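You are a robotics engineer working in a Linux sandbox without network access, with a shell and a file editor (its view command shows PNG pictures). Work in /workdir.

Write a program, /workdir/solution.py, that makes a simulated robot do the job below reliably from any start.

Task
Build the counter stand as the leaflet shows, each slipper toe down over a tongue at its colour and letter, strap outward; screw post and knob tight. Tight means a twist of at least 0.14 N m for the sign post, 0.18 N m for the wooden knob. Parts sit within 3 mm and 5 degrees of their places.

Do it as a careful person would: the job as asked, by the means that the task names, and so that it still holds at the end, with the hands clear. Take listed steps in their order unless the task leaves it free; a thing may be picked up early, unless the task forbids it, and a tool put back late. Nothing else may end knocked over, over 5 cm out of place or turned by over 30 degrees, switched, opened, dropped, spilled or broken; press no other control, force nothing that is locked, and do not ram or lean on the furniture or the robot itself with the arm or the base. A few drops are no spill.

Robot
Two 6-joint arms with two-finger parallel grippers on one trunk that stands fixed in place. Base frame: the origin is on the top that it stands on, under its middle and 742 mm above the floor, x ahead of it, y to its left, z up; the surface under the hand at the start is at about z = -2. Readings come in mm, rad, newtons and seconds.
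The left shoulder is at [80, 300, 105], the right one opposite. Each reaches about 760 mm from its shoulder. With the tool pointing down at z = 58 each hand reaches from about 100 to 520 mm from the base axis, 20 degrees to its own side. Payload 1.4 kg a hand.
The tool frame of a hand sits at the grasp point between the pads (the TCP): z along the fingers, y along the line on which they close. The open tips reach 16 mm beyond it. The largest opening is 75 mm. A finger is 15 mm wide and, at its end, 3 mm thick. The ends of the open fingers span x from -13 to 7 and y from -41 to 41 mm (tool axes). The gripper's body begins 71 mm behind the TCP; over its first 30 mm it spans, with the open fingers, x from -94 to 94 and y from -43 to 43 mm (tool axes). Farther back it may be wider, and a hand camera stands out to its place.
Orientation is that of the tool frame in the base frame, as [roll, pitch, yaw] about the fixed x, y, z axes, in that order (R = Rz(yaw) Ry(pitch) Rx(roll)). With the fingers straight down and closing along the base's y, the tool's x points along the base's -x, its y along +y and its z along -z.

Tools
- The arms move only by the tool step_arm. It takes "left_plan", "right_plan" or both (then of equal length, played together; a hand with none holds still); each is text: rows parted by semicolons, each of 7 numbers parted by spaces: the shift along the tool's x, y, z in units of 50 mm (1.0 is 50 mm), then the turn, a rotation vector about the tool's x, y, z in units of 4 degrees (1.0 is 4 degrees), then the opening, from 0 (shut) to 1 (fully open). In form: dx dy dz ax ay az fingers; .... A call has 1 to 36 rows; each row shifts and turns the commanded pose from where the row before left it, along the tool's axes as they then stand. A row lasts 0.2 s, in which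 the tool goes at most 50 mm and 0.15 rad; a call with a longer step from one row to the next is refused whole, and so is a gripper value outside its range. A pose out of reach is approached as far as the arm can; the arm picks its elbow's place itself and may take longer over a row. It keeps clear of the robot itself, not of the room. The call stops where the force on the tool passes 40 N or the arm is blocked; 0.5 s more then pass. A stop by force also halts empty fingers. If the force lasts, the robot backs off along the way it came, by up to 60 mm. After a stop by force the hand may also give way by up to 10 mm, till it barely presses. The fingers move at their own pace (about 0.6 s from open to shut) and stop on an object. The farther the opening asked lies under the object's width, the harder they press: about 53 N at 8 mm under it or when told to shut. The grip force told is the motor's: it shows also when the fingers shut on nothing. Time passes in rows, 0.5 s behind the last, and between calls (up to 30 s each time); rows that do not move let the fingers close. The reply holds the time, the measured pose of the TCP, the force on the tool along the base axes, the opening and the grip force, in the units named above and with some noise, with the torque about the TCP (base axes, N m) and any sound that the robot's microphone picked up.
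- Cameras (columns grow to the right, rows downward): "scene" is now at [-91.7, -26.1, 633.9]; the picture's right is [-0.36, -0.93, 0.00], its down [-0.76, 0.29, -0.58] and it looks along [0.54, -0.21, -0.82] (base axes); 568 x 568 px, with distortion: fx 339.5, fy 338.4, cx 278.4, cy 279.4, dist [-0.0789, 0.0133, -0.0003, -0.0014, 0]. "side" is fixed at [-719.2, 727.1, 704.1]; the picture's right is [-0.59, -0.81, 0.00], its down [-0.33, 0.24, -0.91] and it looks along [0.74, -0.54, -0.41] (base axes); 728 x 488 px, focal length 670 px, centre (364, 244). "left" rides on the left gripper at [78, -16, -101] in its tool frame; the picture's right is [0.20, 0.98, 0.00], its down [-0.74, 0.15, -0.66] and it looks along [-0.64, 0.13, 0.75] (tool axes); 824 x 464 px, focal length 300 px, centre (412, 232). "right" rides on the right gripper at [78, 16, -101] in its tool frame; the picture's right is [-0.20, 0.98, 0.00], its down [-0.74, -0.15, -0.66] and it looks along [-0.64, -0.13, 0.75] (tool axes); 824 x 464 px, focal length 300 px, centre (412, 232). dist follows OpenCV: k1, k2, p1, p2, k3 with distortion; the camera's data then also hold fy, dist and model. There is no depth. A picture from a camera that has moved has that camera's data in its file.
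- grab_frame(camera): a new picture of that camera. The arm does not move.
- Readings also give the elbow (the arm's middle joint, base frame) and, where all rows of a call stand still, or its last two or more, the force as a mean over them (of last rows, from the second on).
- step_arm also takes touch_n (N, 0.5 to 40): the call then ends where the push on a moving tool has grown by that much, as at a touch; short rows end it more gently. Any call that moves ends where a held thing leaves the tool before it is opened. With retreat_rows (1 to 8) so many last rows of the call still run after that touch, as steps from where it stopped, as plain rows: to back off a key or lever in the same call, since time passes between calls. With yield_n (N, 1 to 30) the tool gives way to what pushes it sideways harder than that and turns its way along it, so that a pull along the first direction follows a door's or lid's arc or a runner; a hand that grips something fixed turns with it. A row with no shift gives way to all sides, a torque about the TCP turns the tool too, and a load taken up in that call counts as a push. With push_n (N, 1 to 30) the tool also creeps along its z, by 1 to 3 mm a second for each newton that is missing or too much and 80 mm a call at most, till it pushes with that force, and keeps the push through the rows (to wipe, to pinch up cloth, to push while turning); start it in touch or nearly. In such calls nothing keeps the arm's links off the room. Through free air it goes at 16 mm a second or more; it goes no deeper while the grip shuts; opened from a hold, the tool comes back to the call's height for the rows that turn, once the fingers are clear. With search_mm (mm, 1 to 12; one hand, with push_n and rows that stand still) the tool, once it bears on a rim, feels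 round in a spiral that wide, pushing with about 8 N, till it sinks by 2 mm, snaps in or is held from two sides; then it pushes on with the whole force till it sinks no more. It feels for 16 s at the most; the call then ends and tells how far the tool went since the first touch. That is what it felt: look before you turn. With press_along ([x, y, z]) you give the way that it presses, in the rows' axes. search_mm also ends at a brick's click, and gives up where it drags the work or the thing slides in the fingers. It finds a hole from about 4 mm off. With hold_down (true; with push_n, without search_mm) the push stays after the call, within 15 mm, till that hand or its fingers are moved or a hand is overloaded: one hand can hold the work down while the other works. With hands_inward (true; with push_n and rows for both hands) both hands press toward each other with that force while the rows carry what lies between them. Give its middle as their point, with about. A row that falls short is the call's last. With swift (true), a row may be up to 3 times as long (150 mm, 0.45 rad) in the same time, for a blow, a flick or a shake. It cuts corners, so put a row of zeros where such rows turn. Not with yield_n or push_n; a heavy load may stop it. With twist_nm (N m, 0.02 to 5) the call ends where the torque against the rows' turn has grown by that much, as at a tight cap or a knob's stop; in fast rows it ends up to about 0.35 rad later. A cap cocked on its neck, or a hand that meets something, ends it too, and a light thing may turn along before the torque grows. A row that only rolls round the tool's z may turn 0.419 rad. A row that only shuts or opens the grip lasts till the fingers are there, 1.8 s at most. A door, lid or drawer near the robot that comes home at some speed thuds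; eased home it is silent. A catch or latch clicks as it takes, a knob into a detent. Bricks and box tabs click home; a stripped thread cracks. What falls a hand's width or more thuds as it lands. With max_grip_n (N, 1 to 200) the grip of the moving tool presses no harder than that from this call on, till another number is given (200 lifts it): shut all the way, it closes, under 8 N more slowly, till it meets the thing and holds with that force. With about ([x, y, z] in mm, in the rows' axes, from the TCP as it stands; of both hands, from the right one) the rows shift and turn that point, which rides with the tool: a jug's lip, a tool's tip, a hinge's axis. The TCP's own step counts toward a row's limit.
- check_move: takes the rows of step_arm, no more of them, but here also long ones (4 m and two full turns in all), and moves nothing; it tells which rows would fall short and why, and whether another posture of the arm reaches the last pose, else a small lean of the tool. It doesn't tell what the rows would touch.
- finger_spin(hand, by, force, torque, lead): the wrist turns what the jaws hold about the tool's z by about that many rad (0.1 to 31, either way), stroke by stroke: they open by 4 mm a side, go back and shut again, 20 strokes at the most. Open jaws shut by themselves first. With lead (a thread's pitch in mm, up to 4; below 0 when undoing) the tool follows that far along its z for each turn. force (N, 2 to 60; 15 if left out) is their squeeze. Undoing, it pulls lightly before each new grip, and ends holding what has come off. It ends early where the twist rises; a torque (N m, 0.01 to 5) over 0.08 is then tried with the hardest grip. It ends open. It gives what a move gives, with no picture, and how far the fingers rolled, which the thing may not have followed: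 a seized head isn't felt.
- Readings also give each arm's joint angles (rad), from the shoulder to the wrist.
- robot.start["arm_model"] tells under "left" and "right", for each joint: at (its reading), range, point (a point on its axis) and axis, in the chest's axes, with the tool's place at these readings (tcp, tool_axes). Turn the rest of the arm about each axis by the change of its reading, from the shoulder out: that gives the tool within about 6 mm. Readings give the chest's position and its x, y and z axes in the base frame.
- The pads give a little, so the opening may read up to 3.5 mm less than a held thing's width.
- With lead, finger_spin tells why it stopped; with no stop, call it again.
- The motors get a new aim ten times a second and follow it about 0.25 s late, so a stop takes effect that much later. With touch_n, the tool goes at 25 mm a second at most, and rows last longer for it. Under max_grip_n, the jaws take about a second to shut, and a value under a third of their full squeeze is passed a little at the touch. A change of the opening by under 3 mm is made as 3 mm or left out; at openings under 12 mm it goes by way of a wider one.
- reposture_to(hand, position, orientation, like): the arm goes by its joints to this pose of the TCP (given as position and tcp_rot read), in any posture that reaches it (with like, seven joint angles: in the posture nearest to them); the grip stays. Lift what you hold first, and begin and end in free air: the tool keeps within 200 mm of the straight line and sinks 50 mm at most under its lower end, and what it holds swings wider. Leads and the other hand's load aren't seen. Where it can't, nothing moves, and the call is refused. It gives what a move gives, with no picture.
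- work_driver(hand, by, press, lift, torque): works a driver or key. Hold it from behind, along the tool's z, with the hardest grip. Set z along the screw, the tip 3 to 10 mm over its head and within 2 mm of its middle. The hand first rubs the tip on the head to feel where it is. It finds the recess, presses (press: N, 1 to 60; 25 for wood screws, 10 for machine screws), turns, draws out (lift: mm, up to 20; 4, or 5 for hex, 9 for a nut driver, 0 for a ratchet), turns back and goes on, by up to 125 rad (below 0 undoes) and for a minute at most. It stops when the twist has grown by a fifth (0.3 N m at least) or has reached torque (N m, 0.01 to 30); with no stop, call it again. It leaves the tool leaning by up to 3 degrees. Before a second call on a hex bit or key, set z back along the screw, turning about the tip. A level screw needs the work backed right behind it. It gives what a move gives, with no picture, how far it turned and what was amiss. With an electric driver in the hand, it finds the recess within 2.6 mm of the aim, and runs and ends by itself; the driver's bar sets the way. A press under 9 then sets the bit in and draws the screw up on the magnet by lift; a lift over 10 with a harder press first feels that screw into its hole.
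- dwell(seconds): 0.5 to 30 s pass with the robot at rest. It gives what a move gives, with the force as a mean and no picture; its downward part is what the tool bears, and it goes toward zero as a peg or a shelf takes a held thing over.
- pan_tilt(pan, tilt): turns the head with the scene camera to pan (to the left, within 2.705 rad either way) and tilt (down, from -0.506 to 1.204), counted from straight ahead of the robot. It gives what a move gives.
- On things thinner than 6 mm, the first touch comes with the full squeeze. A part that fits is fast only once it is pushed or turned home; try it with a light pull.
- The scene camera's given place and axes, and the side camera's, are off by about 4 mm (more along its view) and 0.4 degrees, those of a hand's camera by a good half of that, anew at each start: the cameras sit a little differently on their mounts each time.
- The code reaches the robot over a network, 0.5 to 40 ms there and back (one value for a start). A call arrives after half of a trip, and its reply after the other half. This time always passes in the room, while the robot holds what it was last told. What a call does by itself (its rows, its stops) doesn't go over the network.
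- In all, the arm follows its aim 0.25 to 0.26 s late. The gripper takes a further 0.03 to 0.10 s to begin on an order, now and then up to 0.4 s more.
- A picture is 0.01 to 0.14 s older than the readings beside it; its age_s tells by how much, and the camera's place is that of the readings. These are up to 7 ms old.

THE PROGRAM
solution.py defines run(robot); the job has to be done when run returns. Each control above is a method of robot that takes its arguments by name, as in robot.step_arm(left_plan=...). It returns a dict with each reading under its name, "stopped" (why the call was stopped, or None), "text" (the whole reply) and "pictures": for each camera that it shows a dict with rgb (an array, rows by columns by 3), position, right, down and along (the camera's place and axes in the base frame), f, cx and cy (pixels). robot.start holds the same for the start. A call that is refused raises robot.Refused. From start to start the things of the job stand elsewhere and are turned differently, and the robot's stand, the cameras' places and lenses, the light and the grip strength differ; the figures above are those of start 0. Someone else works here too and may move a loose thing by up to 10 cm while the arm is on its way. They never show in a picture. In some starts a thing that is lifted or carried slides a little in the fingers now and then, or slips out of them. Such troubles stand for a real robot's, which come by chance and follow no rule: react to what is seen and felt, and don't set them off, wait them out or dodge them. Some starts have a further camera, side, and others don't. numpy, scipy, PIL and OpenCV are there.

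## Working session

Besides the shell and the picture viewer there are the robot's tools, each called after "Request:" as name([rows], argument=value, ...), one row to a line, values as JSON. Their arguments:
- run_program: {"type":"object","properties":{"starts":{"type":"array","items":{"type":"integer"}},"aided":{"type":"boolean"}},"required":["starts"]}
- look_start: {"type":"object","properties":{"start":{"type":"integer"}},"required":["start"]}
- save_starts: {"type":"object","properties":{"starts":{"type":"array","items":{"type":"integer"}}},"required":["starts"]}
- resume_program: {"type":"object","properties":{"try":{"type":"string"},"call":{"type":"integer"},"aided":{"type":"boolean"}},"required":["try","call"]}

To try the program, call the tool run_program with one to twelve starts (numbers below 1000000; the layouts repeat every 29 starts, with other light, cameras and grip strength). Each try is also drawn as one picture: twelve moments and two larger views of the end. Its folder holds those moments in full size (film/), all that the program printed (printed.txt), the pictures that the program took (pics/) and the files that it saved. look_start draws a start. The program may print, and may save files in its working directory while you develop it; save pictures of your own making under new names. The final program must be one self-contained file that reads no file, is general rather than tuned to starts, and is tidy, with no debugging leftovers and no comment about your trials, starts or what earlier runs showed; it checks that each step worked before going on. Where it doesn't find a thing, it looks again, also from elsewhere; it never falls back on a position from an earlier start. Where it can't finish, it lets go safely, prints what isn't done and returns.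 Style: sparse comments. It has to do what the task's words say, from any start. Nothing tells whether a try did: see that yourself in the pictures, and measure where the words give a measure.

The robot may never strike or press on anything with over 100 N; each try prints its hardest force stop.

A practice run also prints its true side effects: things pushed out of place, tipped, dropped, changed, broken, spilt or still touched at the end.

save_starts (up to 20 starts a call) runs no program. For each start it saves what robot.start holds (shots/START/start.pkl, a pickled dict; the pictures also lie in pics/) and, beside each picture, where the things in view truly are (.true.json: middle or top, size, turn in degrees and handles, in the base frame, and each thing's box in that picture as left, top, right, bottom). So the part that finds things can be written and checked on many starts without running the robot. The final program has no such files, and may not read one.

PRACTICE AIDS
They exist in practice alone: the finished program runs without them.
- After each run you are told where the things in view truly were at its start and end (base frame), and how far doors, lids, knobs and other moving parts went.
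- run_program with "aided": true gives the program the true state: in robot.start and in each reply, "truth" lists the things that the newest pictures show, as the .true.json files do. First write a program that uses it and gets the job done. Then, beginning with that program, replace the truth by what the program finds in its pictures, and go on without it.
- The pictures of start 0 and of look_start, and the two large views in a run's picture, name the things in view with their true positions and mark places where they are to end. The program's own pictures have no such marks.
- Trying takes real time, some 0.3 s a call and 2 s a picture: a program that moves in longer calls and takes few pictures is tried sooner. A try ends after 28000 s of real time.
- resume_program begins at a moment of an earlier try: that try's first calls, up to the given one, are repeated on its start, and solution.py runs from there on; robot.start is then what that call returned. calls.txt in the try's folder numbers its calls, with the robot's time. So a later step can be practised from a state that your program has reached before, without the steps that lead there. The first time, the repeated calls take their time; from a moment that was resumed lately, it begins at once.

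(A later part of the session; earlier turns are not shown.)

```bash
cd /workdir; ls runs/054_start203/pics | grep png | sed -n 1,400p | tr '\n' ' ' | cut -c1-3000; echo; sed -n 318,372p runs/054_start203/calls.txt | cut -c1-150; cat dev/mont.py
```

```text
000_left.png 000_right.png 000_scene.png 000_side.png 013_scene.png 015_scene.png 017_scene.png 025_right.png 027_right.png 031_right.png 036_right.png 040_right.png 044_right.png 047_right.png 051_right.png 056_left.png 058_left.png 062_left.png 066_left.png 069_left.png 073_left.png 076_left.png 080_left.png 084_left.png 087_left.png 091_right.png 094_left.png 098_right.png 101_left.png 104_right.png 108_right.png 111_right.png 114_scene.png 121_scene.png 122_right.png 132_right.png 133_left.png 135_right.png 136_left.png 146_left.png 147_right.png 149_scene.png 156_scene.png 157_right.png 168_right.png 169_left.png 171_right.png 172_left.png 182_left.png 183_right.png 185_scene.png 191_scene.png 192_right.png 202_right.png 203_left.png 205_right.png 206_left.png 215_left.png 216_right.png 218_scene.png 222_scene.png 223_left.png 232_left.png 233_right.png 236_left.png 237_right.png 245_left.png 246_right.png 249_scene.png 255_scene.png 256_right.png 266_right.png 267_left.png 269_right.png 270_left.png 278_left.png 279_right.png 282_scene.png 286_scene.png 287_left.png 298_left.png 299_right.png 302_left.png 303_right.png 307_left.png 308_right.png 310_left.png 311_right.png 320_left.png 321_right.png 323_scene.png 327_scene.png 328_left.png 340_left.png 341_right.png 353_right.png 354_left.png 361_scene.png 364_right.png 367_right.png 370_right.png 373_right.png 377_right.png 383_scene.png 384_right.png 386_scene.png 389_right.png 392_right.png 395_right.png 398_right.png 401_right.png 405_right.png 414_scene.png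 416_scene.png 418_scene.png 426_right.png 430_right.png 438_scene.png 441_right.png 444_right.png 451_scene.png 454_right.png 457_right.png 464_scene.png 467_right.png 470_right.png 474_scene.png 475_right.png 477_scene.png 480_right.png 483_right.png 487_scene.png 488_right.png 490_scene.png 494_right.png 497_right.png 500_right.png 504_scene.png 505_right.png 507_scene.png 510_right.png 513_right.png 517_scene.png 518_right.png 520_scene.png 523_right.png 527_right.png 531_scene.png 532_right.png 537_scene.png 541_scene.png 542_right.png 544_scene.png 547_right.png 550_right.png 555_scene.png 556_right.png 561_scene.png 566_scene.png 567_right.png 569_scene.png 572_right.png 575_right.png 580_scene.png 581_right.png 583_scene.png 590_left.png 593_left.png 595_scene.png 601_scene.png 602_right.png 604_scene.png 607_right.png 610_right.png 614_scene.png 615_right.png 625_right.png 626_left.png 638_left.png 639_right.png 647_left.png 648_right.png 660_right.png 661_left.png 668_right.png 669_left.png 672_right.png 673_left.png 675_right.png 676_left.png 682_left.png 683_right.png 686_left.png 689_right.png 692_right.png 694_scene.png 699_right.png 702_right.png 706_scene.png 707_right.png 717_right.png 718_left.png 730_left.png 731_right.png 736_left.png 737_right.png 749_right.png 750_left.png 755_right.png 756_left.png 759_right.png 760_left.png 762_right.png 763_left.png 768_left.png 769_right.png 772_left.png 775_right.png 779_rig

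318 555.1 s check_move
319 559.9 s step_arm
320 561.0 s step_arm
321 563.3 s step_arm
322 564.6 s pan_tilt
323 564.6 s grab_frame
324 566.3 s check_move
325 571.6 s step_arm
326 571.6 s grab_frame
327 574.0 s check_move
328 580.7 s step_arm
329 580.8 s grab_frame
330 582.1 s check_move
331 585.7 s step_arm
332 585.7 s grab_frame
333 586.2 s check_move
334 592.8 s step_arm
335 592.8 s grab_frame
336 593.3 s check_move
337 596.0 s step_arm
338 596.0 s grab_frame
339 596.9 s check_move
340 601.4 s step_arm
341 602.6 s check_move
342 608.8 s step_arm
343 609.9 s pan_tilt
344 609.9 s grab_frame
345 610.7 s grab_frame
346 611.8 s pan_tilt
347 611.8 s grab_frame
348 613.0 s check_move
349 617.5 s step_arm
350 617.5 s grab_frame
351 618.1 s check_move
352 625.4 s step_arm
353 625.4 s grab_frame
354 626.3 s check_move
355 630.0 s step_arm
356 630.0 s grab_frame
357 631.7 s check_move
358 634.2 s step_arm
359 634.2 s grab_frame
360 634.8 s check_move
361 641.3 s step_arm
362 641.3 s grab_frame
363 643.4 s check_move
364 648.1 s step_arm
365 648.1 s grab_frame
366 650.0 s check_move
367 653.8 s step_arm
368 654.5 s reposture_to
369 654.7 s check_move
370 660.5 s step_arm
371 660.5 s check_move
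372 664.2 s step_arm
import sys
from PIL import Image, ImageDraw
# usage: mont.py out cols scale files...   (hand cams are shown rotated 180)
out,cols,sc=sys.argv[1],int(sys.argv[2]),float(sys.argv[3])
ims=[]
for f in sys.argv[4:]:
    im=Image.open(f).convert('RGB')
    if f.endswith(('_left.png','_right.png')): im=im.rotate(180)
    im=im.resize((int(im.width*sc),int(im.height*sc)),Image.LANCZOS)
    ImageDraw.Draw(im).text((3,3),f[-28:],fill=(255,255,0))
    ims.append(im)
w=max(i.width for i in ims);h=max(i.height for i in ims)
M=Image.new('RGB',(cols*w,(len(ims)+cols-1)//cols*h))
for k,i in enumerate(ims): M.paste(i,(k%cols*w,k//cols*h))
M.save(out,quality=90)
```

```bash
cd /workdir/dev; cat scout.py
```

```text
# Finding the things: roughly with the head's camera, then closely with a hand's.

class Scout:
    def __init__(self, rig):
        self.rig = rig

    def scene(self, pan, tilt=0.85):
        rig = self.rig
        rig.call("pan_tilt", pan=float(pan), tilt=float(tilt))
        pic = rig.robot.grab_frame(camera="scene")["pictures"]["scene"]
        view = View(pic)
        view.T = rig.head @ view.told
        view.arm, view.balls = None, tuple(map(np.concatenate, zip(*(arm.balls() for arm in rig.arms))))
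        rig.record(view, pic, None)  # DEV
        return view

    def level(self, thing, p):
        rig, rack = self.rig, self.rig.things["rack"]
        on_rack = not rack.seats and rack.T is not None and (np.abs(at(inv(rack.T), p)[:2]) < [25, 115]).all()
        return rig.floor + BASE_H * (np.hypot(*at(inv(rig.cal.base()), p)[:2]) < BASE_R) + 22 * (on_rack and thing is not rack)

    def evidence(self, view, thing):
        """For each pixel, how much it speaks for or against the thing; other things and the robot tell nothing."""
        rig, known = self.rig, view.hidden.astype(np.uint8)
        others = [t for t in rig.things.values() if t.T is not None and not t.lost and t is not thing]
        hulls = [at(t.place, P) for t in others if t not in thing.seats for _, P in t.pieces[:3]]
        hulls += [at(rig.cal.base(), patch(k, 94, 118, 24, 5)[0]) for k in range(6) if thing.colour in (PLACES[k][0], "wood")]
        for C in (at(inv(view.T), P) for P in hulls):
            view.hide(C, 2, known)
        C, radii = at(inv(view.T), view.balls[0]), view.balls[1]
        for uv, c, r in zip(view.pixels(C), C, radii):
            if c[2] > 60 and np.abs(uv).max() < 2000:
                cv2.circle(known, uv.astype(int).tolist(), int(view.f[0] * r / c[2]), 1, -1)
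        spots = view.on_level(np.mgrid[0:view.w:8, 0:view.h:8].T, rig.floor + 20)
        far = np.min([np.linalg.norm(spots - arm.chain.foot, axis=1) for arm in rig.arms], 0)
        near = far < 800 + 1.6 * thing.points[:, 2].max()
        near = 1 if thing.hand else cv2.resize(near.reshape(-(-view.h // 8), -1).astype(np.float32), (view.w, view.h))
        return np.where(known, 0, 2 * view.map(thing.colour) * near - 1).astype(np.float32)

    def seek(self, thing, view, around=None):
        """The best fit of the thing anywhere in the picture, or within around of its last place; None if it isn't there."""
        evidence, tried, fits = self.evidence(view, thing), [], []
        if around:
            half = around + np.ptp(thing.points, axis=0).max() / 2
            uv = view.project(at(thing.T, thing.middle) + corners([-half] * 3, [half] * 3))
            (u0, v0), (u1, v1) = np.clip([uv.min(0), uv.max(0)], 0, 9999).astype(int)
            window, evidence = evidence[v0:v1, u0:u1], np.minimum(evidence, 0)
            evidence[v0:v1, u0:u1] = window
        taken = [at(t.T, t.middle) for t in self.loose()
                 if t.colour == thing.colour and t.rough and not t.lost and t is not thing]
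        spread = [8, 8, 6, 10, 10, 8] if thing.fallen else [6, 6, 1, 0.1, 0.1, 8]
        rests = thing.rests if thing.fallen else thing.rests[:1]
        for _, T in guesses(view, thing, evidence, rests, lambda p: self.level(thing, p)):
            middle = at(T, thing.middle)
            if around and np.linalg.norm(middle - at(thing.T, thing.middle)) > around:
                continue
            if any(np.linalg.norm(middle - p) < 55 for p in taken):
                continue
            if around and thing.seats and apart(T, thing.T)[1] > np.pi / 2:
                continue
            new = all(far > 20 or turn > 0.6 for far, turn in (apart(T, S) for S in tried))
            if new and len(tried) < (12 if thing.fallen else 4):
                tried.append(T)
                fit = self.rig.fit(thing, view, T, variance(spread, thing.level_axes(T)), 8 if view.arm else 3)
                fit.value = agreement(view, thing, fit.T, evidence)[0] * fit.share
                fits.append(fit)
        note("  seek", thing.name, *("%.2f/%.2f" % (f.value, f.share) for f in fits))
        return max((fit for fit in fits if fit.share > 0.55 and fit.value > 0.18), key=lambda fit: fit.value, default=None)

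    def put(self, thing, T):
        thing.T, thing.lost = T, False
        for tongue, seat in thing.seats.items():
            tongue.T, tongue.lost = T @ seat, False
        if isinstance(thing, Post) and not thing.fallen:
            self.rig.fixed["block"] = [drum(T, 36, -14, 0)]

    def locate(self, thing, views, around=None):
        fits = [(fit, view) for view in views for fit in [self.seek(thing, view, around)] if fit]
        if fits:
            fit, view = max(fits, key=lambda f: f[0].value)
            self.put(thing, fit.T)
            thing.rough = not view.arm or fit.value < 0.4 or np.linalg.norm(at(fit.T, thing.middle) - view.T[:3, 3]) > 430
            if not thing.rough:
                self.study(thing, view)
        return bool(fits)

    def study(self, thing, view):
        """What only shows from close by: a slipper's foot, the lean of each tongue, the top of a fallen sign."""
        rig = self.rig
        if isinstance(thing, Slipper) and not thing.fallen:
            fits = {}
            for foot in "RL":
                thing.wear(foot)
                fits[foot] = rig.fit(thing, view, thing.T, variance([3, 3, 1.5, 0.3, 0.3, 3]))
            thing.rightness += fits["R"].sharp - fits["L"].sharp
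            thing.wear("R" if thing.rightness > 0 else "L")
            thing.T = rig.fit(thing, view, thing.T, variance([3, 3, 0.5, 0.1, 0.1, 3])).T
            note("foot", thing.name, fits["R"].sharp, fits["L"].sharp, thing.T[:3, 3], view.T[:3, 3] - thing.T[:3, 3])
        for tongue, seat in thing.seats.items():
            upright = thing.T @ pose(p=[0, 40 * np.floor(seat[1, 3] / 40) + 20, 5])
            prior = variance([0.5, 1.2, 0.3, 0.7, 0.2, 0.3])
            fits = [rig.fit(tongue, view, upright @ pose(rx(lean * DEG), [0, 0.15 * lean, 0]), prior, 4)
                    for lean in (-3, 0, 3)]
            tongue.T = max(fits, key=lambda fit: fit.met).T
            note("lean", tongue.name, *(fit.share for fit in fits), untwist(inv(upright) @ tongue.T) * [1, 1, 1, 57, 57, 57])
        if thing.seats:
            thing.fill({tongue: inv(thing.T) @ tongue.T for tongue in thing.seats})
        if isinstance(thing, Sign) and thing.fallen:
            eye = at(inv(thing.T), view.T[:3, 3])
            P = np.mgrid[-38:39:2, 0:1, 28:40:2].reshape(3, -1).T + [0, 10 * np.sign(eye[1]), 0]
            poses = [thing.T, thing.T @ pose(ry(np.pi), 50 * UP)]
            pink = [sample(view.hsv[..., 1], view.project(at(T, P))[None]).mean() for T in poses]
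            thing.T, thing.rough = poses[np.argmin(pink)], abs(unit(eye)[1]) < 0.35 or np.ptp(pink) < 0.02
            note("sign text", *pink)

    def views_of(self, thing, count=4, near=210, facing=None):
        """Pictures of the thing from a free hand, each from another side."""
        rig, used, steep = self.rig, [], 0.92 if isinstance(thing, Slipper) and not thing.mounted else 0.7
        points, middle = at(thing.T, corners(thing.points.min(0), thing.points.max(0))), at(thing.T, thing.middle)
        inner, names = at(thing.T, thing.points[::len(thing.points) // 24 + 1]), [t.name for t in (thing, *thing.seats)]
        for _ in range(count):
            options = []
            for arm in (arm for arm in rig.arms if not arm.held):
                q, C = (a[:400] for a in arm.viewpoints(points, near, 400, 22, 85, count=20000))
                clear = arm.space(alone=not arm.other.held).clearance(q, 32) > 31 if len(q) else []
                q, eyes = q[clear], C[clear, :3, 3]
                far = np.linalg.norm(middle - eyes, axis=1)
                rays = (middle - eyes) / far[:, None]
                cost = far / 150 + np.abs(rays[:, 2] + steep) * 3 + travel(q, arm.q) / 1500
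                cost += [4 * (1 - rig.visible(eye, inner, arm.other.balls(), names, thing.colour).mean()) for eye in eyes]
                cost += sum(3 * np.maximum(rays @ ray, 0) ** 4 for ray in used)
                cost += 0 if facing is None else 4 * np.abs(rays @ facing)
                options.append((cost.min(initial=99), arm, q, cost))
            for _, arm, q, cost in sorted(options, key=lambda o: o[0]):
                if len(q):
                    self.give_way(arm, q[cost.argmin()], 45)
                if arm.take_best(q, cost, 30):
                    view = arm.look()
                    rig.sight_base(view)
                    view.T = arm.camera()
                    used.append(unit(middle - view.T[:3, 3]))
                    yield view
                    break

    def give_way(self, arm, postures, gap):
        if not arm.other.held and ball_gaps(*arm.balls(postures), *arm.other.balls()).min() < gap:
            arm.other.park(postures)

    def loose(self):
        rack = self.rig.things["rack"]
        return [t for t in self.rig.things.values() if not (t.mounted or t.hand or t in rack.seats or isinstance(t, Leaflet))]

    def inspect(self, thing, around=130):
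        for view in self.views_of(thing, 3, facing=thing.T[:3, 1] if thing.seats else None):
            for other in self.loose():
                if other.rough and other is not thing and isinstance(other, (Sign, Post, Knob)) and not other.lost:
                    if view.arm.frames(at(other.T, other.points)):
                        self.locate(other, [view], 40)
            leaflet = self.rig.things["leaflet"]
            if leaflet.rough and np.linalg.norm(leaflet.T[:3, 3] - view.T[:3, 3]) < 450:
                fit = self.rig.fit(leaflet, view, leaflet.T, variance([6, 6, 0.5, 0.1, 0.3, 1.5]), 10)
                note("leaflet", fit.met, fit.share, fit.x)
                if fit.met > 80 and fit.share > 0.5:
                    leaflet.T, leaflet.rough = fit.T, False
            if self.locate(thing, [view], around) and not thing.rough:
                if thing.fallen:
                    self.measure(thing, [4, 4, 4, 6, 6, 6], pose(p=thing.middle), [view])
                return True
        thing.rough = thing.lost
        return False

    def measure(self, thing, spread, pivot=np.eye(4), views=(), count=1):
        """Settle the pose of a thing at rest by pictures from several sides."""
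        self.rig.loosen(thing, spread, pivot)
        seen = sum(self.rig.sight(thing, view).ok for view in views)
        for view in self.views_of(thing, count + 2, 170):
            seen += self.rig.sight(thing, view).ok
            if seen >= count + len(views):
                break
        return seen > 0

    def overview(self):
        """Pictures of the whole table, with the free arms swung out of the way."""
        arms = [arm for arm in self.rig.arms if not arm.held]
        for arm in arms:
            arm.park()
            arm.follow([arm.q, np.array([-2.4 * arm.chain.side, 0.45, 0.75, 1.45, 0, 0])])
        views = [self.scene(pan) for pan in (0.8, 0, -0.8)]
        for arm in arms:
            arm.follow([arm.q, arm.parked()])
        return views

    def glance(self, thing):
        """See with the head's camera whether something has been moved, and if so look at it closely."""
        view = self.scene(np.clip(heading(thing.T[:3, 3] + self.rig.cal.base()[:3, 3]), -0.8, 0.8))
        moved = []
        for other in self.loose():
            fit = not other.lost and not other.fallen and self.seek(other, view, 140)
            if fit and fit.value > 0.3:
                middle = at(fit.T, other.middle)
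                if min(np.linalg.norm(middle - p) for p in [at(other.T, other.middle), *other.glimpses]) > 30:
                    stay = self.seek(other, view, 22)
                    if stay and stay.value > 0.75 * fit.value:
                        continue
                    note("MOVED", other.name, fit.T[:3, 3] - other.T[:3, 3])
                    other.glimpses.append(middle)
                    self.put(other, fit.T)
                    other.rough = True
                    moved.append(other)
        for other in moved:
            self.make_sure(other)
        return bool(moved)

    def find(self, thing):
        """Look where it was last known, then over the whole table with the head, then all over it with the hands."""
        last, thing.lost = thing.T, True
        thing.fallen = self.rig.table is not None and not isinstance(thing, Rack)
        if last is not None and (self.inspect(thing, 250) or self.locate(thing, self.overview()) and self.inspect(thing)):
            return
        spots = np.array([[x, y, self.rig.floor] for x in (100, 400) for y in (-540, -320, -100, 100, 320, 540)])
        first = [0, 700 * np.sign(self.rig.cal.base()[1, 3]), 0] if last is None else last[:3, 3]
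        for spot in sorted(spots, key=lambda p: np.linalg.norm(p - first)):
            thing.T, thing.lost = pose(p=spot) @ thing.rests[-1], True
            if self.locate(thing, list(self.views_of(thing, 1, 360))) and self.inspect(thing):
                return
        thing.T, thing.lost = last, True
        raise Trouble("the %s is nowhere to be seen" % thing.name)

    def survey(self):
        rig = self.rig
        for arm in rig.arms:
            arm.fold()
        views = self.overview()
        if not self.find_stand(views) and not self.find_stand([self.scene(pan, 0.7) for pan in (0.3, -0.3)]):
            raise Trouble("the base is nowhere to be seen")
        for thing in self.loose():
            thing.lost = not self.locate(thing, views)
        ends = np.vstack([at(T, corners(-half, half)) for group in rig.solids().values() for T, half, _ in group])
        rig.fixed["bounds"] = [box(pose(p=[ends[:, 0].max() + 150, 0, 400]), [100, 1200, 600])]
        for s in (1, -1):
            edge = max((s * ends[:, 1]).max(), 350)
            rig.fixed["bounds"] += [box(pose(p=[400, s * (edge + far), 0]), [800, 300, high])
                                    for far, high in ((470, 120), (700, 900))]
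        for arm in rig.arms[::-1]:
            arm.other.park()
            for gap in (75, 0):
                arm.jaws(gap)
                arm.fit_mount()
            before = rig.cal.base()
            rig.calibrate(arm, 6)
            change = rig.cal.base() @ inv(before)
            rig.head = change @ rig.head
            for thing in self.loose() + [rig.things["leaflet"]]:
                if thing.T is not None:
                    self.put(thing, change @ thing.T)
        for thing in self.loose():
            self.make_sure(thing)
        feet = [at(t.T, t.points) for t in self.loose()]
        feet += [at(rig.cal.base(), ring(BASE_R, 0, 12)[0]), corners([20, -345, 0], [100, 345, 0])]
        rig.table = ConvexHull(np.vstack(feet)[:, :2]).equations

    def make_sure(self, thing):
        if thing.lost or thing.rough and not self.inspect(thing):
            self.find(thing)

    def find_stand(self, views):
        rig, plane, turns = self.rig, pose(p=[400, 0, BASE_H - 3]), np.arange(0, 360, 6) * DEG
        _, T, view = max(((*seek_base(view, plane, 400, turns, 4), view) for view in views), key=lambda f: f[0])
        fit = Fit(base_outline([]), view, T, variance([6, 6, 2, 0.3, 0.3, 4]), 3)
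        if fit.share < 0.5:
            return False
        rig.cal.set_base(fit.T, [8, 8, 4, 0.03])
        value, T = max((seek_leaflet(view, rig.floor, rig.rng) for view in views), key=lambda f: f[0])
        note("stand", fit.share, "leaflet", value, T[:3, 3], heading(T[:3, 0]))
        if value > 0.18:
            rig.things["leaflet"].T, rig.things["leaflet"].rough = T, True
        return True
```

```bash
cd /workdir/runs/054_start203/pics; python3 /workdir/dev/mont.py /tmp/m.jpg 3 0.62 364_right.png 367_right.png 370_right.png 373_right.png 377_right.png 384_right.png 389_right.png 392_right.png 395_right.png 398_right.png 401_right.png 405_right.png; python3 /workdir/dev/mont.py /tmp/m2.jpg 3 0.9 361_scene.png 383_scene.png 416_scene.png
```

```text
(no output)
```

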